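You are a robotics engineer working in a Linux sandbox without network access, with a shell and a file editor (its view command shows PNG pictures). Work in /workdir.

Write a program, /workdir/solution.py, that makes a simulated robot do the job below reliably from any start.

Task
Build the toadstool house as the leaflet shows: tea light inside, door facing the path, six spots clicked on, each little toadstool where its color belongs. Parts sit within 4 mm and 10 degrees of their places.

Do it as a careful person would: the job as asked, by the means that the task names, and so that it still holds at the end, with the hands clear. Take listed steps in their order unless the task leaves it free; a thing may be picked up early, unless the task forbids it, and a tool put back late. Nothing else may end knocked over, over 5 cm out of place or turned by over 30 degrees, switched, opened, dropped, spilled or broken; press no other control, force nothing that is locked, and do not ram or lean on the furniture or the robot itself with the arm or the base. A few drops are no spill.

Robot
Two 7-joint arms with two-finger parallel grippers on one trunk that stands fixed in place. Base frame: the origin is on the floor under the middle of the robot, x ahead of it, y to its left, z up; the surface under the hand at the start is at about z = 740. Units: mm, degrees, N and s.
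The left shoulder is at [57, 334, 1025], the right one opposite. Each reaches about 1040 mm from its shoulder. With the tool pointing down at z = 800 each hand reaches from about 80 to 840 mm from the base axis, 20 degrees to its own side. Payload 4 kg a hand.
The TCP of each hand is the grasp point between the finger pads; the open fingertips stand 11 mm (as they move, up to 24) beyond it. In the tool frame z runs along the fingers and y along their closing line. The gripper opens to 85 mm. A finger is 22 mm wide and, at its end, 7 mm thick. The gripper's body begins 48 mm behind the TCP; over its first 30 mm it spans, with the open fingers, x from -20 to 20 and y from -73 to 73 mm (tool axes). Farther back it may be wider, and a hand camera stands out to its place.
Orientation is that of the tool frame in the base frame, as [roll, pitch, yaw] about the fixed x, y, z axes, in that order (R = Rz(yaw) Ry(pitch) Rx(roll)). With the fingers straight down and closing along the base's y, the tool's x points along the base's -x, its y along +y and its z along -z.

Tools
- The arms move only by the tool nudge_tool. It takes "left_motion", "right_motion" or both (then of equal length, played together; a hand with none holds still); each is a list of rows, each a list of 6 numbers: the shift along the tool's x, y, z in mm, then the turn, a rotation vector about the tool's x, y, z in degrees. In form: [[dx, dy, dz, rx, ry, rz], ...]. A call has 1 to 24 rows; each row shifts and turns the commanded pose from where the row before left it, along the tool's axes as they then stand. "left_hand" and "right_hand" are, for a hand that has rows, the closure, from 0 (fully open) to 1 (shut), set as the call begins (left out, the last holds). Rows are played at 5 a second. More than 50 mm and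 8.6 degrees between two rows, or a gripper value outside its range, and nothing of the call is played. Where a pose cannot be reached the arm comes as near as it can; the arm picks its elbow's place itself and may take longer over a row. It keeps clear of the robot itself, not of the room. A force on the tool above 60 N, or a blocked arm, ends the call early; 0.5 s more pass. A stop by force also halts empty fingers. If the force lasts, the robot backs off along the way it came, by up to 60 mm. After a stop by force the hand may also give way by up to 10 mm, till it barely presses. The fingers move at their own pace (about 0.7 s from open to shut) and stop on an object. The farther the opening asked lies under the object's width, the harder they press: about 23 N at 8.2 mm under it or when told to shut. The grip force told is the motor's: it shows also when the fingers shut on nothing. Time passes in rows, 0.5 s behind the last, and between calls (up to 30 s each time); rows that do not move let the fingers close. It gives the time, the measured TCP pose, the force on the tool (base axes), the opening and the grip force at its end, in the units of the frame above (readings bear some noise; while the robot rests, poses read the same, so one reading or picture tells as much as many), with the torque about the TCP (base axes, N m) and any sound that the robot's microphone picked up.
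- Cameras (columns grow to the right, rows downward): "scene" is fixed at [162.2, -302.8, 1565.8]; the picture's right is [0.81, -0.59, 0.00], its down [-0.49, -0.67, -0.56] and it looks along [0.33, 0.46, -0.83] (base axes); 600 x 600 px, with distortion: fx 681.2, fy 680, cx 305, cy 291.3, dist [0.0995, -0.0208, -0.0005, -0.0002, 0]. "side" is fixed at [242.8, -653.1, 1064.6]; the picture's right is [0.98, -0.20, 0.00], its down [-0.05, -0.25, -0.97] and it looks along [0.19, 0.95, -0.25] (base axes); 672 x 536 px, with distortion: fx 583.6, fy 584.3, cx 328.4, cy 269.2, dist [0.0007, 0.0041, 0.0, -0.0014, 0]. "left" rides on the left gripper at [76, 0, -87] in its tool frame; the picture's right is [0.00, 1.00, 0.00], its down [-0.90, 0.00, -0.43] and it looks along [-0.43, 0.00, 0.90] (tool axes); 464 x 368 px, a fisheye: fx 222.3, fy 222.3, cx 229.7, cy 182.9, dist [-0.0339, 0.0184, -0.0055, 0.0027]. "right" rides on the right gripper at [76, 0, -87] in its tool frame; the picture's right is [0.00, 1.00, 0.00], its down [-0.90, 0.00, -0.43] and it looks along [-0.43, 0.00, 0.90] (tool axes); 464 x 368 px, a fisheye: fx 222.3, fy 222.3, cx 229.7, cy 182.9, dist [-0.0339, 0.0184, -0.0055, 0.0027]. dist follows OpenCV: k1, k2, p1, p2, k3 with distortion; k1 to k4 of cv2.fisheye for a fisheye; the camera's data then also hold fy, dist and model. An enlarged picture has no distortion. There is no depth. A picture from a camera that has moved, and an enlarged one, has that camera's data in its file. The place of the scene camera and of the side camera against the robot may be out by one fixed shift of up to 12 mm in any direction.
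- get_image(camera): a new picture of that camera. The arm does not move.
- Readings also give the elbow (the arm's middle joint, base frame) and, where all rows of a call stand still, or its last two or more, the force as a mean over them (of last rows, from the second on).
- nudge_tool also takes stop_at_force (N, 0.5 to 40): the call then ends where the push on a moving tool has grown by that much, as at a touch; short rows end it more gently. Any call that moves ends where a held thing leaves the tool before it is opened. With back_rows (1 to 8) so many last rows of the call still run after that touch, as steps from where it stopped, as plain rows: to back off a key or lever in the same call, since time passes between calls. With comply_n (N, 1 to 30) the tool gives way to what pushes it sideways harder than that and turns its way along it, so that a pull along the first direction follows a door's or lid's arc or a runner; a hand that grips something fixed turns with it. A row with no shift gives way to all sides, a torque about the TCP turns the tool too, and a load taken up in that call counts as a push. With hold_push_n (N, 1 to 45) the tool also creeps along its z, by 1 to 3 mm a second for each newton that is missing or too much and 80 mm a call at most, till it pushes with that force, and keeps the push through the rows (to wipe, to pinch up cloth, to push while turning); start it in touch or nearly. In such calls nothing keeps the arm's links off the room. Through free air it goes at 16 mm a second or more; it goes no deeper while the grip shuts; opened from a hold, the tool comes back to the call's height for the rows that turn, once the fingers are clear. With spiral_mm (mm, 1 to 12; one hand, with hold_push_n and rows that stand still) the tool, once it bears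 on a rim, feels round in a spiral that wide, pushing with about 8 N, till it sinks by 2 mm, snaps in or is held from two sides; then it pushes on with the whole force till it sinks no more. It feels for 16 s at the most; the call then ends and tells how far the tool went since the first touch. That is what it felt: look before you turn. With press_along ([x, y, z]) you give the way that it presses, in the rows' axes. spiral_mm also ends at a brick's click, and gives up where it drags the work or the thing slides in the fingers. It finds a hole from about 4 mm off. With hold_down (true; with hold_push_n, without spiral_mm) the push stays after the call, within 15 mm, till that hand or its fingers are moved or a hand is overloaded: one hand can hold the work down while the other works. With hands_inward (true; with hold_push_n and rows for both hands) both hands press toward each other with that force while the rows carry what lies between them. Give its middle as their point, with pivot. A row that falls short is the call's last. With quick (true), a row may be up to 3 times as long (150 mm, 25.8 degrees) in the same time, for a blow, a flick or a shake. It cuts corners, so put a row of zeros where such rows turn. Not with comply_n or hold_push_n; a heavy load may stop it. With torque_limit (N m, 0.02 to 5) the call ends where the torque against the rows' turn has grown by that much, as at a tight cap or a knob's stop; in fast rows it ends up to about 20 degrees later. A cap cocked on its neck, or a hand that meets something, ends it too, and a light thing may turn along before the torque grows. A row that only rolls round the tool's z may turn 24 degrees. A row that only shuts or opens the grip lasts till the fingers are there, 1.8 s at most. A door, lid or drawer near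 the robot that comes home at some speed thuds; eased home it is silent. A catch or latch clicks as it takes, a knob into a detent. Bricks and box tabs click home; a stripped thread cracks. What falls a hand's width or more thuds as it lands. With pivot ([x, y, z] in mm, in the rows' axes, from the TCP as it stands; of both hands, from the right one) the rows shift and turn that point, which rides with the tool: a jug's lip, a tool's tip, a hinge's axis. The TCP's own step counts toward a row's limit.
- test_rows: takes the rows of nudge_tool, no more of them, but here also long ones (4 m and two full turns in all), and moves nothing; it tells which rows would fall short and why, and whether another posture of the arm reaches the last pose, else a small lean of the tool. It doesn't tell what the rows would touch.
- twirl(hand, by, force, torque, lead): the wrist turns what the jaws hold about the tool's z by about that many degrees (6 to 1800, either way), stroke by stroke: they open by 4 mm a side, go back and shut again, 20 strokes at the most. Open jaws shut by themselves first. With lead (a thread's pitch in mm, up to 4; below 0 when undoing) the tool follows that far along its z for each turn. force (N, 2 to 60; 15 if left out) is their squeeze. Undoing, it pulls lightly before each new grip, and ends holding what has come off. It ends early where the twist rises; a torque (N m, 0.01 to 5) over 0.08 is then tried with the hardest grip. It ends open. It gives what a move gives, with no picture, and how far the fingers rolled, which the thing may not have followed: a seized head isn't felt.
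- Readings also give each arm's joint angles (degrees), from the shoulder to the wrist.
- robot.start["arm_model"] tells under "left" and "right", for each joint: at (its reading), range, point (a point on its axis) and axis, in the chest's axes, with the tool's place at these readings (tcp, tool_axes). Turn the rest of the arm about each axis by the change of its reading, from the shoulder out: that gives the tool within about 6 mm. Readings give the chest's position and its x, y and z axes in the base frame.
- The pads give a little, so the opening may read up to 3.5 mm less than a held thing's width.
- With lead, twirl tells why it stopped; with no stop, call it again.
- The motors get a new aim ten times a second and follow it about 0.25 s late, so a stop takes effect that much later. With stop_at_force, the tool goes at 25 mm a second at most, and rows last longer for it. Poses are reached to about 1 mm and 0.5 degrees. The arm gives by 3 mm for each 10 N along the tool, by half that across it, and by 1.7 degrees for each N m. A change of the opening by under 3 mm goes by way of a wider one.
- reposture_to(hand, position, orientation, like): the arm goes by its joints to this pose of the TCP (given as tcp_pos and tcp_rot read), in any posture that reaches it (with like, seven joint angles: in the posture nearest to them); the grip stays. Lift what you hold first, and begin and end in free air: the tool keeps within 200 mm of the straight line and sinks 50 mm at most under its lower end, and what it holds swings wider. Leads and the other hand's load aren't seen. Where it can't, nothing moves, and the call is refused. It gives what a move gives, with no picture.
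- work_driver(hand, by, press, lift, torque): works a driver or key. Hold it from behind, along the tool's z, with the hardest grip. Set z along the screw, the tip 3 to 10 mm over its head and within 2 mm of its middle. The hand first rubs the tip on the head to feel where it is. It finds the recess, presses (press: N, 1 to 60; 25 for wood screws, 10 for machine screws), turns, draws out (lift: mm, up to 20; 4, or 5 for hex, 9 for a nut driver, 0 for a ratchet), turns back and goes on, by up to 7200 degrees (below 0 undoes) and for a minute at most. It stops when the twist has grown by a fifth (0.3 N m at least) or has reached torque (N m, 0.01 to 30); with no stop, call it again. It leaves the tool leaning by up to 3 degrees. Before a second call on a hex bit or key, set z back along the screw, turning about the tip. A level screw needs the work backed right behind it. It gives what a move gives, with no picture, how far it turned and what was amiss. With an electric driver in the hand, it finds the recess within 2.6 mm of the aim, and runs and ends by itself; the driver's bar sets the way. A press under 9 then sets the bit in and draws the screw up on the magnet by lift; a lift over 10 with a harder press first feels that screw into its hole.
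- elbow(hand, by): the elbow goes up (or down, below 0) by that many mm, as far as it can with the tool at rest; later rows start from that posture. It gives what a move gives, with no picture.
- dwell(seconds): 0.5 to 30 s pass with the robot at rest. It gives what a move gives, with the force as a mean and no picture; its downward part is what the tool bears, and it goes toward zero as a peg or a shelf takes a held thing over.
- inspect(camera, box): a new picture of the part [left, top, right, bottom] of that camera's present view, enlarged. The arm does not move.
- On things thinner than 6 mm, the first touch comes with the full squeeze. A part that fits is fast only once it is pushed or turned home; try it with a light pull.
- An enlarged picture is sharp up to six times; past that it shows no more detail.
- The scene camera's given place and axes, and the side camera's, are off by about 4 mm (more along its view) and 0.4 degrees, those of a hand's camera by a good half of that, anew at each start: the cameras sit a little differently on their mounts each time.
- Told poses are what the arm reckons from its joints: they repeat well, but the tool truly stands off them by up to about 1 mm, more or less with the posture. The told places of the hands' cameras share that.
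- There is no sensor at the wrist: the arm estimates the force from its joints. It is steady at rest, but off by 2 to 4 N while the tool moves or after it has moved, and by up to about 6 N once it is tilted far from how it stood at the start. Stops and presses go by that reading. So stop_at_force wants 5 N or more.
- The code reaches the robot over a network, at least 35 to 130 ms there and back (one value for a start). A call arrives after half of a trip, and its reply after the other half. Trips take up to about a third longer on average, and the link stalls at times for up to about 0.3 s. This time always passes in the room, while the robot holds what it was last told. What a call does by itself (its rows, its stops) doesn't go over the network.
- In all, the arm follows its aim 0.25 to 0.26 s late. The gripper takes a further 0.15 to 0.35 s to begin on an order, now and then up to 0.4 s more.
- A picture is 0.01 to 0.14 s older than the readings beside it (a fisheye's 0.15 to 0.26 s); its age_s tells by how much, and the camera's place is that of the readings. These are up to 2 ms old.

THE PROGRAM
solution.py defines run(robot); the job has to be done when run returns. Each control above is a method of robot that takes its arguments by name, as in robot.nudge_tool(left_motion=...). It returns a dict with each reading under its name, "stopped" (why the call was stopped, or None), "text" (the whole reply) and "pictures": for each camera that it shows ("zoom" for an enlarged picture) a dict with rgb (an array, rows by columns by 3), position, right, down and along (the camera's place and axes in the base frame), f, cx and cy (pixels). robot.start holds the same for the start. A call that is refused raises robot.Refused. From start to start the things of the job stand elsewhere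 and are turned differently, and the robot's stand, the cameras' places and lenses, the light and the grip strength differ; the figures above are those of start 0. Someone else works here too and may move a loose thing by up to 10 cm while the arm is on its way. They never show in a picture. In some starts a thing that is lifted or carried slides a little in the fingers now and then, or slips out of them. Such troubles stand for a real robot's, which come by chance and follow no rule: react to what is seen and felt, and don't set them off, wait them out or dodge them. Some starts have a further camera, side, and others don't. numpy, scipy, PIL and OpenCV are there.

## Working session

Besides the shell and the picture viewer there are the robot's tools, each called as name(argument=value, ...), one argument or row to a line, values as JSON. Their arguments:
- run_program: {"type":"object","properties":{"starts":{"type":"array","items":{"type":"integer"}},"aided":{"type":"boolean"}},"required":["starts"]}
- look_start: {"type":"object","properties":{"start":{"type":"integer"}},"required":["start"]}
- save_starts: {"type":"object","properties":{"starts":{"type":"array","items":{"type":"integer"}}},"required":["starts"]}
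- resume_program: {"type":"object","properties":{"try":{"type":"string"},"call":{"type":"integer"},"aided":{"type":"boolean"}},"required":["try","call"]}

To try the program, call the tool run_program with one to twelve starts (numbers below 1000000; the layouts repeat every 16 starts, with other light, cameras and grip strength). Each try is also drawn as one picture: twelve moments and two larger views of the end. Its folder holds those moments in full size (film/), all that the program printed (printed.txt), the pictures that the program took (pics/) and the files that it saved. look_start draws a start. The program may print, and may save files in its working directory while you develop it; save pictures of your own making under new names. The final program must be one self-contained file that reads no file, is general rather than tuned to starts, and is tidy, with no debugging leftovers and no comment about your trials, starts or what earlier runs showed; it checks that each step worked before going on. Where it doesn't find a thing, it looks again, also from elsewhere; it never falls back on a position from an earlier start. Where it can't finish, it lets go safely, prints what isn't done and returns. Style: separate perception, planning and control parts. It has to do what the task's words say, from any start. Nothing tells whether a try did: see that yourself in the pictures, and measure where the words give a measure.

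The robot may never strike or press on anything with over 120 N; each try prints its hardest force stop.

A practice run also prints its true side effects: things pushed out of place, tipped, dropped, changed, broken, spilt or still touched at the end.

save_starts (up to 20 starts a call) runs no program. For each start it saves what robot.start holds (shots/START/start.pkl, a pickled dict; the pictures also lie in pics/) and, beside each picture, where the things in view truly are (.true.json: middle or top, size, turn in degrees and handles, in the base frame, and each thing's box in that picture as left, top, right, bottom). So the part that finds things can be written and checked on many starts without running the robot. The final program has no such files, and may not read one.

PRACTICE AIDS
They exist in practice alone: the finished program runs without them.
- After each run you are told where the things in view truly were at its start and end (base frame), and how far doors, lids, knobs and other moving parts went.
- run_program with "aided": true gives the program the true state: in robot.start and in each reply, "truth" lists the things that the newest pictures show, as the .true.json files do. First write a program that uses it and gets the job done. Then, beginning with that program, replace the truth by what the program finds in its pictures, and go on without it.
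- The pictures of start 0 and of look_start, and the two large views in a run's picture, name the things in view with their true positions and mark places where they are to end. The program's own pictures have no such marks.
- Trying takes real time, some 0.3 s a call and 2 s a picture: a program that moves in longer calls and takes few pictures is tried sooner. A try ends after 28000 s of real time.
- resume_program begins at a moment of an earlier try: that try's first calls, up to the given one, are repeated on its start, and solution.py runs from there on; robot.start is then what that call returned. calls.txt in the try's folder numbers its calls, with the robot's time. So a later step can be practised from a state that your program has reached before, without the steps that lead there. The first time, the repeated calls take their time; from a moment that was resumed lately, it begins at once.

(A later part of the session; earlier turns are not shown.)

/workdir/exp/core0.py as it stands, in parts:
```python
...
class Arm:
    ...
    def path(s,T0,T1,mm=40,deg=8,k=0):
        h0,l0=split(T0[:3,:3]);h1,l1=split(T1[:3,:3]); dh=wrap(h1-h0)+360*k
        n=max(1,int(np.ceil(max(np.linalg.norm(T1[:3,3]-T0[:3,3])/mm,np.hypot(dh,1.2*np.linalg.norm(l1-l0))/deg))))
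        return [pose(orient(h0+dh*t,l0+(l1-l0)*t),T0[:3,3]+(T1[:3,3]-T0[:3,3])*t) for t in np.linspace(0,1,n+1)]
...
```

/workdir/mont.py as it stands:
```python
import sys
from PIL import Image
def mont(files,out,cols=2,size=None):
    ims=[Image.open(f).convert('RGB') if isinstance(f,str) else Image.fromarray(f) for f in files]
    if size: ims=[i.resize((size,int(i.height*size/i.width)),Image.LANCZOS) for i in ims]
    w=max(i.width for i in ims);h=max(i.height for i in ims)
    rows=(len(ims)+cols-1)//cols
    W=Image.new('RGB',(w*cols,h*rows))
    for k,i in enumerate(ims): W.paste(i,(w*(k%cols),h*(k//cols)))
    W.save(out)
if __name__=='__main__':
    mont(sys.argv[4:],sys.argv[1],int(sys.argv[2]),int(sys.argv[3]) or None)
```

```bash
cd /workdir; ls; ls src exp runs; wc -l src/* exp/*
```

```text
exp
mont.py
pics
runs
shots
solution.py
src
start0
exp:
collect.py
collect2.py
core0.py
fitcore.py
m2.py
meas.py
survey.py

runs:
002_start6
003_start0
004_start0
005_start0
006_start0
006_start1
006_start10
006_start11
006_start15
006_start5
006_start6
006_start9

src:
a_geometry.py
b_kit.py
  168 src/a_geometry.py
  232 src/b_kit.py
   33 exp/collect.py
   40 exp/collect2.py
   61 exp/core0.py
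   64 exp/fitcore.py
   72 exp/m2.py
   40 exp/meas.py
   22 exp/survey.py
  732 total
```

```bash
cd /workdir; cat src/a_geometry.py src/b_kit.py
```

```text
"""Builds the toadstool house of the leaflet with a two-armed robot.

The file is laid out in parts: geometry, the kit and the hand as solid models,
perception (pictures -> poses), planning (poses -> grasps), control (grasps ->
motions) and the job itself.  Units are mm, degrees and N.
"""
import functools
import itertools
from dataclasses import dataclass, field

import cv2
import numpy as np
from scipy import ndimage
from scipy.spatial.transform import Rotation

# =============================================================================
# Geometry
# =============================================================================

X, Y, Z = np.eye(3)


def unit(v):
    v = np.asarray(v, float)
    return v / np.maximum(np.linalg.norm(v, axis=-1, keepdims=True), 1e-12)


def wrap(degrees, period=360.0):
    return (degrees + period / 2) % period - period / 2


def angle_between(a, b):
    return np.degrees(np.arccos(np.clip(np.sum(unit(a) * unit(b), axis=-1), -1, 1)))


def turn(vector):
    """Rotation matrix of a rotation vector given in degrees."""
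    return cv2.Rodrigues(np.radians(np.asarray(vector, float)))[0]


def turn_vector(matrix):
    return Rotation.from_matrix(matrix[:3, :3]).as_rotvec(degrees=True)


def turn_onto(a, b):
    """The least rotation that takes direction a onto direction b."""
    axis = np.cross(a, b)
    if np.linalg.norm(axis) < 1e-9:
        axis = np.cross(a, X if abs(unit(a)[0]) < 0.9 else Y)
    return turn(unit(axis) * angle_between(a, b))


def pose(rotation=None, at=(0, 0, 0)):
    result = np.eye(4)
    if rotation is not None:
        result[:3, :3] = rotation
    result[:3, 3] = at
    return result


def flat_pose(x, y, z=0.0, yaw=0.0):
    return pose(turn(Z * yaw), (x, y, z))


def inverse(frame):
    return pose(frame[:3, :3].T, -frame[:3, :3].T @ frame[:3, 3])


def apply(frame, points):
    return np.asarray(points, float) @ frame[:3, :3].T + frame[:3, 3]


def shifted(frame, shift):
    return pose(frame[:3, :3], frame[:3, 3] + shift)


def turned_about(frame, vector, point):
    rotation = turn(vector)
    return pose(rotation, point - rotation @ point) @ frame


def yaw_of(frame):
    return np.degrees(np.arctan2(frame[1, 0], frame[0, 0]))


def lean_of(frame):
    return angle_between(frame[:3, 2], Z)


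@dataclass
class Solid:
    """A body of one colour, given by a stack of rings (ring, corner, xyz)."""
    colour: str
    rings: np.ndarray
    smooth: bool = False        # rounded: only its outline shows, no creases

    def moved(self, frame):
        return Solid(self.colour, apply(frame, self.rings), self.smooth)


def lathe(colour, profile, at=(0, 0), sides=28, smooth=False):
    """A turned body; the profile (radius, height) runs outward, up and inward."""
    angles = np.arange(sides) * 2 * np.pi / sides
    return Solid(colour, np.array([np.c_[at[0] + r * np.cos(angles), at[1] + r * np.sin(angles),
                                         np.full(sides, z)] for r, z in profile]), smooth)


def prism(colour, outline, low, high, bevel=0.0):
    """An upright body over a convex, anticlockwise outline, its top edge bevelled."""
    outline = np.asarray(outline, float)
    inward = unit(np.roll(outline, -1, 0) - outline) @ np.array([[0, 1], [-1, 0]])
    before = np.roll(inward, 1, 0)
    inset = outline + bevel * (inward + before) / (1 + np.sum(inward * before, 1, keepdims=True))
    middle = np.tile(outline.mean(0), (len(outline), 1))
    levels = [(middle, low), (outline, low), (outline, high - bevel)]
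    levels += [(inset, high), (middle, high)] if bevel else [(middle, high)]
    return Solid(colour, np.array([np.c_[ring, np.full(len(ring), z)] for ring, z in levels]))


def block(colour, xs, ys, zs, bevel=0.0):
    corners = [(xs[0], ys[0]), (xs[1], ys[0]), (xs[1], ys[1]), (xs[0], ys[1])]
    return prism(colour, corners, zs[0], zs[1], bevel)


class Shape:
    """Solids joined into a mesh, with its edges and the faces on either side of them."""

    def __init__(self, solids):
        self.solids = list(solids)
        triangles, ends, normals, smooth = [], [], [], []
        for solid in self.solids:
            a, b = solid.rings[:-1], np.roll(solid.rings[:-1], -1, 1)
            d, c = solid.rings[1:], np.roll(solid.rings[1:], -1, 1)
            normal = unit(np.cross(c - a, d - b))
            triangles += [np.stack(t, 2).reshape(-1, 3, 3) for t in ((a, b, c), (a, c, d))]
            padded = np.concatenate([-normal[:1], normal, -normal[-1:]])
            ends += [np.stack([solid.rings, np.roll(solid.rings, -1, 1)], 2), np.stack([a, d], 2)]
            normals += [np.stack([padded[:-1], padded[1:]], 2),
                        np.stack([np.roll(normal, 1, 1), normal], 2)]
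            smooth += [solid.smooth] * ((solid.rings.size + a.size) // 3)
        triangles = np.concatenate(triangles)
        areas = np.cross(triangles[:, 1] - triangles[:, 0], triangles[:, 2] - triangles[:, 0])
        real = np.linalg.norm(areas, axis=1) > 1e-6
        self.triangles, self.area_vectors = triangles[real], areas[real] / 2
        ends = np.concatenate([e.reshape(-1, 2, 3) for e in ends])
        normals = np.concatenate([n.reshape(-1, 2, 3) for n in normals])
        real = np.linalg.norm(ends[:, 0] - ends[:, 1], axis=1) > 1e-6
        self.edges, self.edge_normals = ends[real], normals[real]
        bend = angle_between(self.edge_normals[:, 0], self.edge_normals[:, 1])
        self.sharp = (bend > 37) & ~np.array(smooth)[real]
        self.corners = np.concatenate([s.rings.reshape(-1, 3) for s in self.solids])
        self.middle = (self.corners.min(0) + self.corners.max(0)) / 2
        self.radius = np.linalg.norm(self.corners - self.middle, axis=1).max()

    def skin(self):
        """Points that cover the surface, about 1.2 mm apart."""
        points = [self.corners]
        for a, b, c in self.triangles:
            steps = int(max(np.linalg.norm(b - a), np.linalg.norm(c - a), np.linalg.norm(c - b)) / 1.2) + 1
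            u, v = np.triu_indices(steps + 1)
            points.append(a + np.outer(u, b - a) / steps + np.outer(steps - v, c - a) / steps)
        points = np.vstack(points)
        cells = np.round(points / [0.9, 0.9, 0.6]).astype(np.int64) @ [1, 10 ** 4, 10 ** 8]
        return points[np.unique(cells, return_index=True)[1]]

    def lowest(self, frame):
        return apply(frame, self.corners)[:, 2].min()


# =============================================================================
# The kit and the hand as solid models
# =============================================================================
# A part's frame has its origin under its middle and z up, as it stands in the house.
# Fronts (the path, the door, the window panes) face -y.

LAWN = 12.5                     # height of the base's top
RACK_TOP = 10.0
HOUSE_AT = (0.0, 30.0)
TOADSTOOL_AT = {"orange": (-92.0, 30.0), "yellow": (92.0, 42.0), "purple": (88.0, -14.0)}
FENCE_AT = [(-50.0, -70.0), (50.0, -70.0)]
STUD_AT = [(37 * np.cos(a), 37 * np.sin(a)) for a in np.radians(np.arange(6) * 60)]
HEX = 1 / np.cos(np.pi / 6)     # corner radius of a hexagon per distance of its sides


def socket(colour, at, outer, inner, low, high):
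    return lathe(colour, [(outer, low), (outer, high - 0.8), (outer - 0.8, high), (inner + 1.4, high),
                          (inner, high - 1.4), (inner, low), (0, low)], at, 24)


def base_solids():
    def outline(inset):
        corner = np.array([(120 - inset, 60 - 0.2 * inset), (114.3 - 0.85 * inset, 73.9 - 0.55 * inset),
                           (93.9 - 0.55 * inset, 94.3 - 0.85 * inset), (80 - 0.2 * inset, 100 - inset)])
        half = np.vstack([corner, corner[::-1] * [-1, 1]])
        return np.vstack([half, -half])

    kerb = [(26.8, LAWN), (26.8, 18), (25.3, 19.5), (21.2, 19.5), (19.7, 18), (19.7, LAWN)]
    solids = [prism("brown", outline(0), 0, 10), prism("grass", outline(2), 10, LAWN),
              lathe("stone", [(r * HEX, z) for r, z in kerb], HOUSE_AT, 6)]
    solids += [lathe("stone", [(9.3, LAWN + 0.8), (0, LAWN + 0.8)], at, 12)
               for at in ((0.5, -18), (-3, -40), (3, -63), (-1, -85))]
    solids += [socket("grass", at, 10.6, 6.0, LAWN, 22.5) for at in TOADSTOOL_AT.values()]
    solids += [socket("grass", (x + dx, y), 9.2, 4.5, LAWN, 22.5) for x, y in FENCE_AT for dx in (-22, 22)]
    return solids


def rack_solids():
    solids = [block("wood", (-84.5, 84.5), (-100.5, 100.5), (0, RACK_TOP))]
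    solids += [socket("wood", (x, 8), 9.5, 5, RACK_TOP, 20) for x in (-66, -22, 22, 66)]
    solids += [socket("wood", (x, 72), 11, 6.5, RACK_TOP, 20) for x in (-61.5, 0, 61.5)]
    solids += [socket("wood", (64, -71), 12, 7.2, RACK_TOP, 20)]
    return solids + [block("wood", (-83, 44), (y - 2, y + 2), (RACK_TOP, 17)) for y in (-71.4, -52.4)]


def tea_light_solids():
    return [lathe("white", [(0, 0), (19, 0), (19, 14.5), (17.5, 16), (0, 16)]),
            lathe("flame", [(3, 16), (4.3, 22), (0, 36)], sides=16, smooth=True)]


def wall_solids():
    outer, inner, slot = 32.5, 27.5, 9.0
    far, near = outer * HEX / 2, inner * HEX / 2
    solids = []
    for side, sill in ((0, 8.8), (60, 27.8), (-60, 27.8), (120, None), (180, None), (-120, None)):
        if sill is None:
            pieces = [prism("beige", [(-far, -outer), (far, -outer), (near, -inner), (-near, -inner)], 0, 62, 1)]
        else:
            pieces = [prism("beige", [(-far, -outer), (-slot, -outer), (-slot, -inner), (-near, -inner)], 0, 62, 1),
                      prism("beige", [(slot, -outer), (far, -outer), (near, -inner), (slot, -inner)], 0, 62, 1),
                      block("beige", (-slot, slot), (-outer, -inner), (0, sill))]
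        solids += [piece.moved(flat_pose(0, 0, 0, side)) for piece in pieces]
    return solids


def panel_solids(colour, height):
    return [block(colour, (-12.4, 12.4), (-6, -2.6), (0, height - 9.2)),
            block("beige", (-8.45, 8.45), (-2.6, 3.5), (0.4, height)),
            block("beige", (-11.4, 11.4), (3.5, 6), (0, height - 9.2))]


def roof_solids():
    dome = [(0, 6), (57, 6), (61, 10), (55.8, 20.6), (31.8, 34.5), (13, 38), (0, 38)]
    solids = [lathe("beige", [(0, 0), (26.7 * HEX, 0), (26.7 * HEX, 6)], sides=6),
              lathe("red", dome, sides=40, smooth=True),
              lathe("red", [(13, 38), (13, 56), (7.8, 56), (6.6, 54.8), (6.6, 41), (0, 41)])]
    for at in STUD_AT:
        solids += [lathe("red", [(8.8, 25), (8.8, 36.6), (0, 36.6)], at, 20),
                   lathe("red", [(2.9, 36.6), (2.9, 42), (1.9, 43), (0, 43)], at, 12)]
    return solids


def spot_solids():
    return [lathe("white", [(0, 6), (3.2, 6), (3.2, 1.2), (4.4, 0), (9.5, 0), (9.5, 7.4), (6.1, 10.7), (0, 12)])]


def chimney_solids():
    return [lathe("slate", [(0, 0), (5.95, 0), (5.95, 15)]),
            lathe("slate", [(0, 15), (9.5, 15), (9.5, 36)]),
            lathe("slate", [(0, 36), (12, 36), (12, 40.5), (10.5, 42), (0, 42)])]


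def toadstool_solids(colour, radius, height):
    cap = [(0, height - 13.4), (0.8 * radius, height - 13.4), (radius, height - 9.8),
           (0.69 * radius, height - 2.8), (0, height)]
    return [lathe("beige", [(0, 0), (5.5, 0), (5.5, height - 13.4)], sides=20), lathe(colour, cap, smooth=True)]


def fence_solids():
    solids = [lathe("white", [(0, 0), (4, 0), (4, 42.5), (2.5, 44), (0, 44)], (x, 0), 16) for x in (-22, 22)]
    solids += [block("white", (x - 2.6, x + 2.6), (-3.1, 3.1), (13.5, 40.4)) for x in (-10.4, 0, 10.4)]
    return solids + [block("white", (-19, 19), (-2, 2), (z - 2, z + 2)) for z in (19.6, 31.6)]


@dataclass
class Grip:
    """Where the pads take a part, in the part's frame."""
    centre: tuple
    across: np.ndarray          # the closing line
    width: float
    depth: float                # how far the fingertips best reach past the centre
    tilts: tuple = (-180, 180)  # turn of the hand about the closing line, 0 from above
    cost: float = 0.0


@dataclass(eq=False)
class Kind:
    name: str
    shape: Shape
    marks: tuple = ()           # colours that give it away
    symmetry: int = 1           # how often it repeats about z; ROUND for a turned part
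    rests: tuple = ((0, 0, 0),)  # turns in which it lies still, from upright to upside down
    grips: tuple = ()
    entry: float = 0.0          # how far it slides into its place
    rights_itself: float = 0.0  # lean from which it drops back upright
    count: int = 1


ROUND = 24
FLAT_RESTS = ((0, 0, 0), (90, 0, 0), (-90, 0, 0), (0, 90, 0), (0, -90, 0))


def lying(*leans):
    return tuple((lean, 0, 0) for lean in (0, *leans))


def panel_kind(name, colour, height, entry, count):
    top = height - 9.2
    grips = (Grip((0, 0, top - 6), Y, 12, 7),
             Grip((0, -4.3, top - 6), X, 24.8, 5, (-10, 100), 8),
             Grip((0, 4.7, top - 6), X, 22.8, 3.5, (-100, -25), 8))
    return Kind(name, Shape(panel_solids(colour, height)), (colour, "beige"), 1, FLAT_RESTS, grips, entry,
                count=count)


def toadstool_kind(colour, radius, height):
    return Kind(colour + " toadstool", Shape(toadstool_solids(colour, radius, height)), (colour,), ROUND,
                lying(74, 122, 165), (Grip((0, 0, height - 9.8), X, 2 * radius, 8),), 10)


BASE = Kind("garden base", Shape(base_solids()), ("grass",))
RACK = Kind("rack", Shape(rack_solids()), ("wood",))
TEA_LIGHT = Kind("tea light", Shape(tea_light_solids()), ("white",), ROUND, lying(90, 134),
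                 (Grip((0, 0, 12), X, 38, 3.2),), 7, 35)
WALL = Kind("wall", Shape(wall_solids()), ("beige",), 1, ((0, 0, 0),),
            tuple(Grip(tuple(turn(Z * a) @ [0, 30, 54]), turn(Z * a) @ Y, 5, 10, (-20, 20)) for a in (0, 60, -60)), 7)
DOOR = panel_kind("door", "brown", 52, 53.2, 1)
WINDOW = panel_kind("window", "blue", 33, 34.2, 2)
ROOF = Kind("roof", Shape(roof_solids()), ("red",), 6, ((0, 0, 0),), (Grip((0, 0, 50), Y, 26, 7, (-20, 20)),), 6)
SPOT = Kind("spot", Shape(spot_solids()), ("white",), ROUND, lying(90, 168),
            (Grip((0, 0, 4.5), X, 19, 3),), 6.4, 40, 6)
CHIMNEY = Kind("chimney", Shape(chimney_solids()), ("slate",), ROUND, lying(83, 180),
               (Grip((0, 0, 38.3), X, 24, 8),), 15)
TOADSTOOLS = {colour: toadstool_kind(colour, radius, height)
              for colour, radius, height in (("purple", 12.7, 36), ("yellow", 13.7, 40), ("orange", 15.6, 46))}
FENCE = Kind("fence", Shape(fence_solids()), ("white",), 2, ((0, 0, 0), (90, 0, 0)),
             (Grip((0, 0, 33), Y, 6.3, 8, (-20, 20)), Grip((0, 0, 34), X, 52, 7, cost=15)), 10, count=2)
PARTS = (ROOF, WALL, TEA_LIGHT, FENCE, DOOR, *TOADSTOOLS.values(), WINDOW, CHIMNEY, SPOT)


@dataclass(eq=False)
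class Step:
    """One part of the leaflet: its kind, what it goes onto and its pose on that."""
    kind: Kind
    onto: Kind
    seat: np.ndarray
    clicks: bool = False


def leaflet_steps():
    def slot(side, sill):
        return flat_pose(0, 0, 0, side) @ flat_pose(0, -30.45, sill)

    return [Step(TEA_LIGHT, BASE, flat_pose(*HOUSE_AT, LAWN)),
            Step(WALL, BASE, flat_pose(*HOUSE_AT, LAWN)),
            Step(WINDOW, WALL, slot(60, 27.6)), Step(WINDOW, WALL, slot(-60, 27.6)), Step(DOOR, WALL, slot(0, 8.6)),
            Step(ROOF, WALL, flat_pose(0, 0, 56)),
            *[Step(SPOT, ROOF, flat_pose(*at, 36.6), clicks=True) for at in STUD_AT],
            Step(CHIMNEY, ROOF, flat_pose(0, 0, 41)),
            *[Step(kind, BASE, flat_pose(*TOADSTOOL_AT[colour], LAWN)) for colour, kind in TOADSTOOLS.items()],
            *[Step(FENCE, BASE, flat_pose(*at, LAWN)) for at in FENCE_AT]]


FULL_OPENING = 85.0
PAD_HALF = 11.0


def fingertip(opening):
    """How far the fingertips stand beyond the TCP; they swing on an arc."""
    return np.sqrt(57.5 ** 2 - (opening / 2 - 5.7) ** 2) - 33


def hand_boxes(opening, widest):
    """The hand as boxes (x, y and z ranges) while the fingers move between two openings."""
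    tip, near, far = fingertip(opening), opening / 2, widest / 2
    finger = [((-11, 11), (near, far + 7), (tip - 37.5, tip)),
              ((-8.5, 8.5), (near + 7, far + 14), (tip - 37.5, tip - 6)),
              ((-15, 15), (near + 1, far + 33), (tip - 55, tip - 37.5))]
    span = min(75, far + 49)
    return (finger + [(x, (-y[1], -y[0]), z) for x, y, z in finger]
            + [((-21, 21), (-span, span), (tip - 70, tip - 55)), ((-22, 22), (-75, 75), (-100, tip - 70)),
               ((-40, 40), (-42, 42), (-140, -76)), ((-48, 48), (-48, 48), (-340, -140)),
               ((62, 104), (-18, 18), (-125, -84)), ((-60, -36), (-18, 18), (-130, -86)),
               ((38, 88), (-48, 48), (-178, -148))])


@functools.lru_cache(64)
def hand_shape(opening):
    return Shape(block("black", *box) for box in hand_boxes(opening, opening)[:8])


@functools.lru_cache(64)
def pad_shape(opening):
    """The two finger pads as the hand's camera sees them."""
    tip, arc = fingertip(opening) + 0.25, np.radians([0, 30, 60, 90])
    corner = np.c_[5.9 + 5 * np.cos(arc), tip - 5 + 5 * np.sin(arc)]
    outline = np.vstack([[[10.9, tip - 37.5]], corner, corner[::-1] * [-1, 1], [[-10.9, tip - 37.5]]])
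    face = opening / 2 - 0.45
    layers = [prism("black", outline, face + a, face + b).moved(pose(turn(X * 90))) for a, b in ((0, 1.5), (1.5, 6.55))]
    return Shape(layers + [layer.moved(flat_pose(0, 0, 0, 180)) for layer in layers])
```

```bash
cd /workdir; cat exp/core0.py exp/survey.py exp/fitcore.py
```

```text
import numpy as np, cv2
from scipy.spatial.transform import Rotation
UP=np.array([0.,0,1])
def unit(v): v=np.asarray(v,float); return v/max(np.linalg.norm(v),1e-12)
def rotv(v): return Rotation.from_rotvec(np.radians(v)).as_matrix()
def pose(R=None,p=(0,0,0)):
    T=np.eye(4)
    if R is not None: T[:3,:3]=R
    T[:3,3]=p; return T
def inv(T): return pose(T[:3,:3].T,-T[:3,:3].T@T[:3,3])
def apply(T,P): return np.asarray(P,float)@T[:3,:3].T+T[:3,3]
DOWN=np.diag([1.,-1,-1])
def orient(head,lean=(0,0)): return rotv([lean[0],lean[1],0])@rotv([0,0,head])@DOWN
def split(R):
    z=R[:,2]; ax=np.cross(-UP,z); lean=unit(ax)*np.degrees(np.arctan2(np.linalg.norm(ax),-z[2]))
    x=rotv(-lean)@R[:,0]; return np.degrees(np.arctan2(x[1],x[0])),lean[:2]
def wrap(a): return (a+180)%360-180
class Arm:
    def __init__(s,robot,side,state):
        s.robot,s.side,s.state=robot,side,state
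        s.sh=np.array([57,334 if side=='left' else -334,1025.]); s.sign=-1 if side=='left' else 1
        s.pic=robot.start['pictures'][side]
        s.mount=inv(s.T)@campose(s.pic)
    @property
    def T(s): return pose(Rotation.from_euler('xyz',s.state[s.side+'_tcp_rot'],degrees=True).as_matrix(),s.state[s.side+'_tcp_pos'])
    def get(s,k): return s.state[s.side+'_'+k]
    def roll(s,T):
        z=T[:3,2]; W=T[:3,3]-309.5*z; v=W-s.sh; d=min(np.linalg.norm(v),734); v=unit(v)
        a=(421**2-314**2+d*d)/(2*d); E=s.sh+a*v+np.sqrt(max(421**2-a*a,0))*unit(UP-v*v[2]); f=unit(W-E)
        o=unit(f-z*(f@z)); return np.degrees(np.arctan2(-np.cross(o,T[:3,0])@z,o@T[:3,0]))
    def path(s,T0,T1,mm=40,deg=8,k=0):
        h0,l0=split(T0[:3,:3]);h1,l1=split(T1[:3,:3]); dh=wrap(h1-h0)+360*k
        n=max(1,int(np.ceil(max(np.linalg.norm(T1[:3,3]-T0[:3,3])/mm,np.hypot(dh,1.2*np.linalg.norm(l1-l0))/deg))))
        return [pose(orient(h0+dh*t,l0+(l1-l0)*t),T0[:3,3]+(T1[:3,3]-T0[:3,3])*t) for t in np.linspace(0,1,n+1)]
    def move(s,T1,grip=None,mm=40,deg=8,**kw):
        j7=s.sign*s.get('joint angles')[6]; best=None
        for k in (0,-1,1):
            P=s.path(s.T,T1,mm,deg,k); r=np.degrees(np.unwrap(np.radians([s.roll(T) for T in P])))
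            r+=360*round((j7-r[0])/360)
            if best is None or abs(r[-1])<best[0]: best=(abs(r[-1]),P)
        P=best[1]; rows=[]
        for A,B in zip(P,P[1:]):
            D=inv(A)@B; rows.append([*D[:3,3],*Rotation.from_matrix(D[:3,:3]).as_rotvec(degrees=True)])
        for i in range(0,len(rows),24):
            r=s.rows(rows[i:i+24],grip,**kw)
            if r['stopped']: break
        return r
    def rows(s,rows,grip=None,**kw):
        a={s.side+'_motion':[[float(x) for x in q] for q in rows]}
        if grip is not None: a[s.side+'_hand']=float(grip)
        r=s.robot.nudge_tool(**a,**kw); s.state.update(r); return r
    def zoom(s,point,radius):
        C=s.T@s.mount; p=apply(inv(C),point); d=np.linalg.norm(p); th=np.arccos(p[2]/d)
        k=s.pic['dist']; td=th*(1+k[0]*th**2+k[1]*th**4+k[2]*th**6+k[3]*th**8)
        uv=unit(p[:2])*td*s.pic['f']+[s.pic['cx'],s.pic['cy']]; h=max(30,s.pic['f']*np.arctan(radius/d))
        H,W=s.pic['rgb'].shape[:2]
        box=[max(0,uv[0]-h),max(0,uv[1]-h),min(W,uv[0]+h),min(H,uv[1]+h)]
        return s.robot.inspect(camera=s.side,box=[int(round(b)) for b in box])['pictures']['zoom']
def campose(p):
    R=np.c_[p['right'],p['down'],p['along']]; u,_,v=np.linalg.svd(R); return pose(u@v,p['position'])
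def tip(w): return 11+np.sqrt(57.5**2-(w/2-5.7)**2)-44
import pickle
def run(robot):
    st=dict(robot.start); L=Arm(robot,'left',st); R=Arm(robot,'right',st); data=[]
    def shot(A,name,p,rad):
        z=A.zoom(p,rad); data.append(dict(name=name,side=A.side,pic=z,T=A.T,width=A.get('width'),q=A.get('joint angles'),mount=A.mount,target=p))
    def view(A,p,grip=None):
        for lean in (0,10,20,30):
            az=np.arctan2(p[1]-A.sh[1],p[0]-A.sh[0]); Rm=orient(0,np.array([np.sin(az),-np.cos(az)])*lean)
            ang=12; d=np.array([-np.sin(np.radians(ang)),0,np.cos(np.radians(ang))])*315
            T=pose(Rm,np.array(p)-Rm@(A.mount[:3,3]+d))
            if np.linalg.norm(T[:3,3]-309.5*T[:3,2]-A.sh)<715: break
        r=A.move(T,grip)
        if r['stopped'] or 'out of reach' in r['text']: print(A.side,p,lean,r['stopped'],'REACH')
    for A,ys in ((R,(-270,-120,30)),(L,(180,330,480))):
        for k,y in enumerate(ys if A is R else ys[::-1]):
            for j,x in enumerate((370,560,750)[::1 if k%2==0 else -1]):
                view(A,[x,y,745]); shot(A,'survey',[x,y,745],135)
                if k==0 and j==0:
                    for w in (0.3,0.7,0):
                        A.rows([[0]*6]*4,w); shot(A,'pads',apply(A.T,[0,0,5]),52 if w<0.2 else 42 if w<.5 else 28)
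        A.move(pose(orient(0),[330,A.sh[1]*1.6,1050]))
    pickle.dump(data,open('collect.pkl','wb'))
class View:
    """One undistorted picture and the pose of the camera that took it."""
    def __init__(self, picture, camera):
        self.rgb = picture["rgb"]; self.camera = camera
        self.f = picture["f"]; self.centre = np.array([picture["cx"], picture["cy"]])
        self.tone = cv2.GaussianBlur(np.log(self.rgb.astype(np.float32) + 25), (0, 0), 0.8)
    @property
    def eye(self): return self.camera[:3, 3]
    def project(self, points):
        local = (points - self.eye) @ self.camera[:3, :3]
        return self.centre + self.f * local[..., :2] / np.maximum(local[..., 2:], 1.0)
    def inside(self, pixels, margin=0):
        return np.all((pixels >= margin) & (pixels <= np.array(self.rgb.shape[1::-1]) - 1 - margin), axis=-1)

def hidden(view, points, bodies):
    rays = points - view.eye
    result = np.zeros(len(points), bool)
    pixels = view.project(points)
    for shape, frame in bodies:
        local = inverse(frame); eye = apply(local, view.eye)
        facing = np.sum(shape.area_vectors * (eye - shape.triangles[:, 0]), 1) > 0
        corners = shape.triangles[facing] - eye
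        direction = (rays @ local[:3, :3].T).astype(np.float32)
        sides = np.cross(corners, np.roll(corners, -1, 1)).astype(np.float32)
        within = (direction @ sides[:, 0].T < 0) & (direction @ sides[:, 1].T < 0) & (direction @ sides[:, 2].T < 0)
        ray, face = np.nonzero(within)
        normal = shape.area_vectors[facing][face]
        share = np.sum(normal * corners[face, 0], 1) / np.sum(normal * direction[ray], 1)
        result[ray[(1 - share) * np.linalg.norm(rays[ray], axis=1) > 0.6]] = True
    return result

def edge_samples(view, shape, frame, others=(), spacing=5, most=400):
    eye = apply(inverse(frame), view.eye)
    facing = np.einsum("nkj,nj->nk", shape.edge_normals, eye - shape.edges[:, 0]) > 0
    chosen = np.flatnonzero((facing[:, 0] != facing[:, 1]) | (shape.sharp & facing[:, 0]))
    ends = view.project(apply(frame, shape.edges[chosen]))
    lengths = np.linalg.norm(ends[:, 1] - ends[:, 0], axis=1)
    run = np.cumsum(lengths)
    step = max(spacing, run[-1] / (2*most))
    marks = np.arange(step / 2, run[-1], step)
    which = np.searchsorted(run, marks)
    share = 1 - (run[which] - marks) / lengths[which]
    edges = shape.edges[chosen[which]]
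    points = edges[:, 0] + share[:, None] * (edges[:, 1] - edges[:, 0])
    along = unit(ends[which, 1] - ends[which, 0]); normals = np.c_[-along[:, 1], along[:, 0]]
    world = apply(frame, points)
    keep = view.inside(view.project(world), 4)
    keep[keep] = ~hidden(view, world[keep], [(shape, frame), *others])
    return points[keep], normals[keep], chosen[which][keep], share[keep]

def edge_profiles(view, pixels, normals, reach):
    steps = np.arange(-reach - 1, reach + 2)
    grid = (pixels[:, None] + steps[None, :, None] * normals[:, None]).astype(np.float32)
    along = np.c_[-normals[:, 1], normals[:, 0]].astype(np.float32)[:, None]
    tone = sum(cv2.remap(view.tone, grid + k * along, None, cv2.INTER_LINEAR, borderMode=cv2.BORDER_REPLICATE) for k in (-1.5, 0, 1.5)) / 3
    return np.linalg.norm(tone[:, 2:] - tone[:, :-2], axis=2)

def nearest_peaks(prof, width):
    reach = prof.shape[1] // 2
    a, b, c = prof[:, :-2], prof[:, 1:-1], prof[:, 2:]
    off = np.arange(-reach + 1, reach) + 0.5 * (a - c) / np.minimum(a - 2 * b + c, -1e-6)
    merit = np.where((b >= a) & (b > c) & (b > 0.03), b / (b + 0.1) * np.exp(-0.5 * (np.clip(off,-99,99) / width) ** 2), 0)
    k = merit.argmax(1); i = np.arange(len(prof))
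    return off[i, k], np.where(merit[i, k] > 0.01, b[i, k] / (b[i, k] + 0.1), 0)
```

```bash
cd /workdir; cat exp/meas.py; cat > /tmp/v.py <<'E'
import pickle,sys
sys.path.insert(0,'/workdir')
from mont import mont
d=pickle.load(open('/workdir/runs/006_start10/collect.pkl','rb'))
print([(x['name'],x['side'],x['pic']['rgb'].shape,round(x['pic']['f'])) for x in d])
print(d[0]['pic'].keys())
mont([x['pic']['rgb'] for x in d],'/tmp/m.png',6,300)
E
python3 /tmp/v.py; cat shots/10/pics/000_scene.true.json | head -c 1500; ls runs/006_start10
```

```text
import sys,pickle; sys.path.insert(0,'/workdir')
exec(open('/workdir/src/a_geometry.py').read()); exec(open('/workdir/exp/fitcore.py').read())
from mont import mont
np.set_printoptions(precision=2,suppress=True,linewidth=170)
D=pickle.load(open('/workdir/runs/004_start0/collect.pkl','rb'))
def campose(p):
    u,_,v=np.linalg.svd(np.c_[p['right'],p['down'],p['along']]); return pose(u@v,p['position'])
def corr(c): return pose(turn(c[3:]),c[:3])
def rectify(view,z,x0,y0,n,res):
    gx,gy=np.meshgrid(x0+np.arange(n)*res,y0+(n-1-np.arange(n))*res)
    px=view.project(np.stack([gx,gy,np.full_like(gx,z)],-1)).astype(np.float32)
    return cv2.remap(view.rgb,px,None,cv2.INTER_CUBIC)
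def overlay(view,shape,frame,sc=2,others=()):
    im=cv2.resize(view.rgb,None,fx=sc,fy=sc,interpolation=cv2.INTER_CUBIC)
    P=edge_samples(view,shape,frame,others,3,1500)[0]
    for p in view.project(apply(frame,P)): cv2.circle(im,tuple(np.round(((p+.5)*sc-.5)*8).astype(int)),6,(0,255,255),-1,cv2.LINE_AA,3)
    return im
def fit(items,P,free,model,sched=(12,8,5,3,2,1.5,1.2,1,1),sig={},verbose=True):
    """model(P,d)->(shape,frame,camera). P dict of floats"""
    P0=dict(P)
    for w in sched:
        J=[];r=[];W=[]
        cache={}
        for d in items:
            sh,fr,cam=model(P,d); v=d.setdefault('view',View(d['pic'],cam)); v.camera=cam
            pts,nr,ei,t=edge_samples(v,sh,fr); px=v.project(apply(fr,pts))
            off,wt=nearest_peaks(edge_profiles(v,px,nr,int(3*w)+2),w)
            Jd=[]
            for k in free:
                Q=dict(P);Q[k]+=1e-3; s2,f2,c2=model(Q,d); e=s2.edges[ei]; v.camera=c2
                Jd.append(np.sum((v.project(apply(f2,e[:,0]+t[:,None]*(e[:,1]-e[:,0])))-px)*nr,1)/1e-3)
            v.camera=cam
            J.append(np.array(Jd).T); r.append(np.where(wt>0,off,0)); W.append(wt/(1+(off/w)**2)**2)
        J=np.vstack(J);r=np.concatenate(r);W=np.concatenate(W)
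        pr=np.array([1/sig.get(k,3.0)**2 for k in free])*10
        A=J.T@(J*W[:,None])+np.diag(pr); b=J.T@(W*r)+pr*np.array([P0[k]-P[k] for k in free])
        dx=np.linalg.solve(A,b)
        for k,x in zip(free,dx): P[k]+=x
    if verbose: print('rms %.2f inl %.2f'%(np.sqrt(np.sum(W*r*r)/W.sum()),np.mean((abs(r)<1)&(W>0))),' '.join('%s=%.2f'%(k,P[k]) for k in free if k[0]!='_'))
    return P
[('survey', 'right', (464, 464, 3), 445), ('pads', 'right', (464, 464, 3), 569), ('pads', 'right', (464, 464, 3), 902), ('pads', 'right', (464, 464, 3), 438), ('survey', 'right', (464, 464, 3), 444), ('survey', 'right', (464, 464, 3), 449), ('survey', 'right', (464, 464, 3), 451), ('survey', 'right', (464, 464, 3), 449), ('survey', 'right', (464, 464, 3), 448), ('survey', 'right', (464, 464, 3), 448), ('survey', 'right', (464, 464, 3), 448), ('survey', 'right', (464, 464, 3), 447), ('survey', 'left', (464, 464, 3), 448), ('pads', 'left', (464, 464, 3), 567), ('pads', 'left', (464, 464, 3), 895), ('pads', 'left', (464, 464, 3), 434), ('survey', 'left', (464, 464, 3), 448), ('survey', 'left', (464, 464, 3), 447), ('survey', 'left', (464, 464, 3), 450), ('survey', 'left', (464, 464, 3), 449), ('survey', 'left', (464, 464, 3), 449), ('survey', 'left', (464, 464, 3), 447), ('survey', 'left', (464, 464, 3), 444), ('survey', 'left', (464, 464, 3), 451)]
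dict_keys(['position', 'right', 'down', 'along', 'f', 'cx', 'cy', 'age_s', 'rgb'])
{"time_s": 0.0, "things": [{"name": "garden base", "centre": [496.0, 104.0, 751.0], "size": [240.0, 200.0, 23.0], "yaw": -90.0, "tilt": 0, "foot_top_z": [740.0, 763.0], "box": [235, 282, 407, 422]}, {"name": "battery tea light", "centre": [426.0, 334.0, 758.0], "size": [38.0, 38.0, 36.0], "yaw": 123.0, "tilt": 0, "foot_top_z": [740.0, 776.0], "box": [279, 472, 312, 508]}, {"name": "house wall", "centre": [523.0, 322.0, 771.0], "size": [75.0, 65.0, 62.0], "yaw": -8.0, "tilt": 0, "foot_top_z": [740.0, 802.0], "box": [198, 400, 259, 481]}, {"name": "door panel", "centre": [479.0, -74.0, 776.0], "size": [25.0, 12.0, 52.0], "yaw": -81.0, "tilt": 0, "foot_top_z": [750.0, 802.0], "box": [374, 247, 386, 281]}, {"name": "window panel", "centre": [646.0, 91.0, 757.0], "size": [25.0, 12.0, 33.0], "yaw": 166.0, "tilt": 0, "foot_top_z": [740.0, 773.0], "box": [230, 293, 247, 317]}, {"name": "window panel", "centre": [690.0, -218.0, 746.0], "size": [25.0, 12.0, 33.0], "yaw": 98.0, "tilt": 90, "foot_top_z": [740.0, 752.0]}, {"name": "toadstool roof", "centre": [679.0, 335.0, 768.0], "size": [122.0, 122.0, 56.0], "yaw": -132.0, "tilt": 0, "foot_top_z": [740.0, 796.0], "box": [72, 374, 171, 455]}, {"name": "chimney", "centre": [733.0, 15.0, 761.0], "size": [24.0, 24.0, 42.0], "yaw": 52.0, "tilt": 0, "foot_top_z": [740.0, 782.0], "box": [209, 245, 223, 270]}, {"name": "little toadstool", "centre": [399.0, -166.0, 763.0], "size": [31.0, 31.0, 46.0], "yaw": -170.0, "tilt": 0, "foot_top_z": [740.calls.txt
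collect.pkl
film
film.png
pics
printed.txt
solution.py
```

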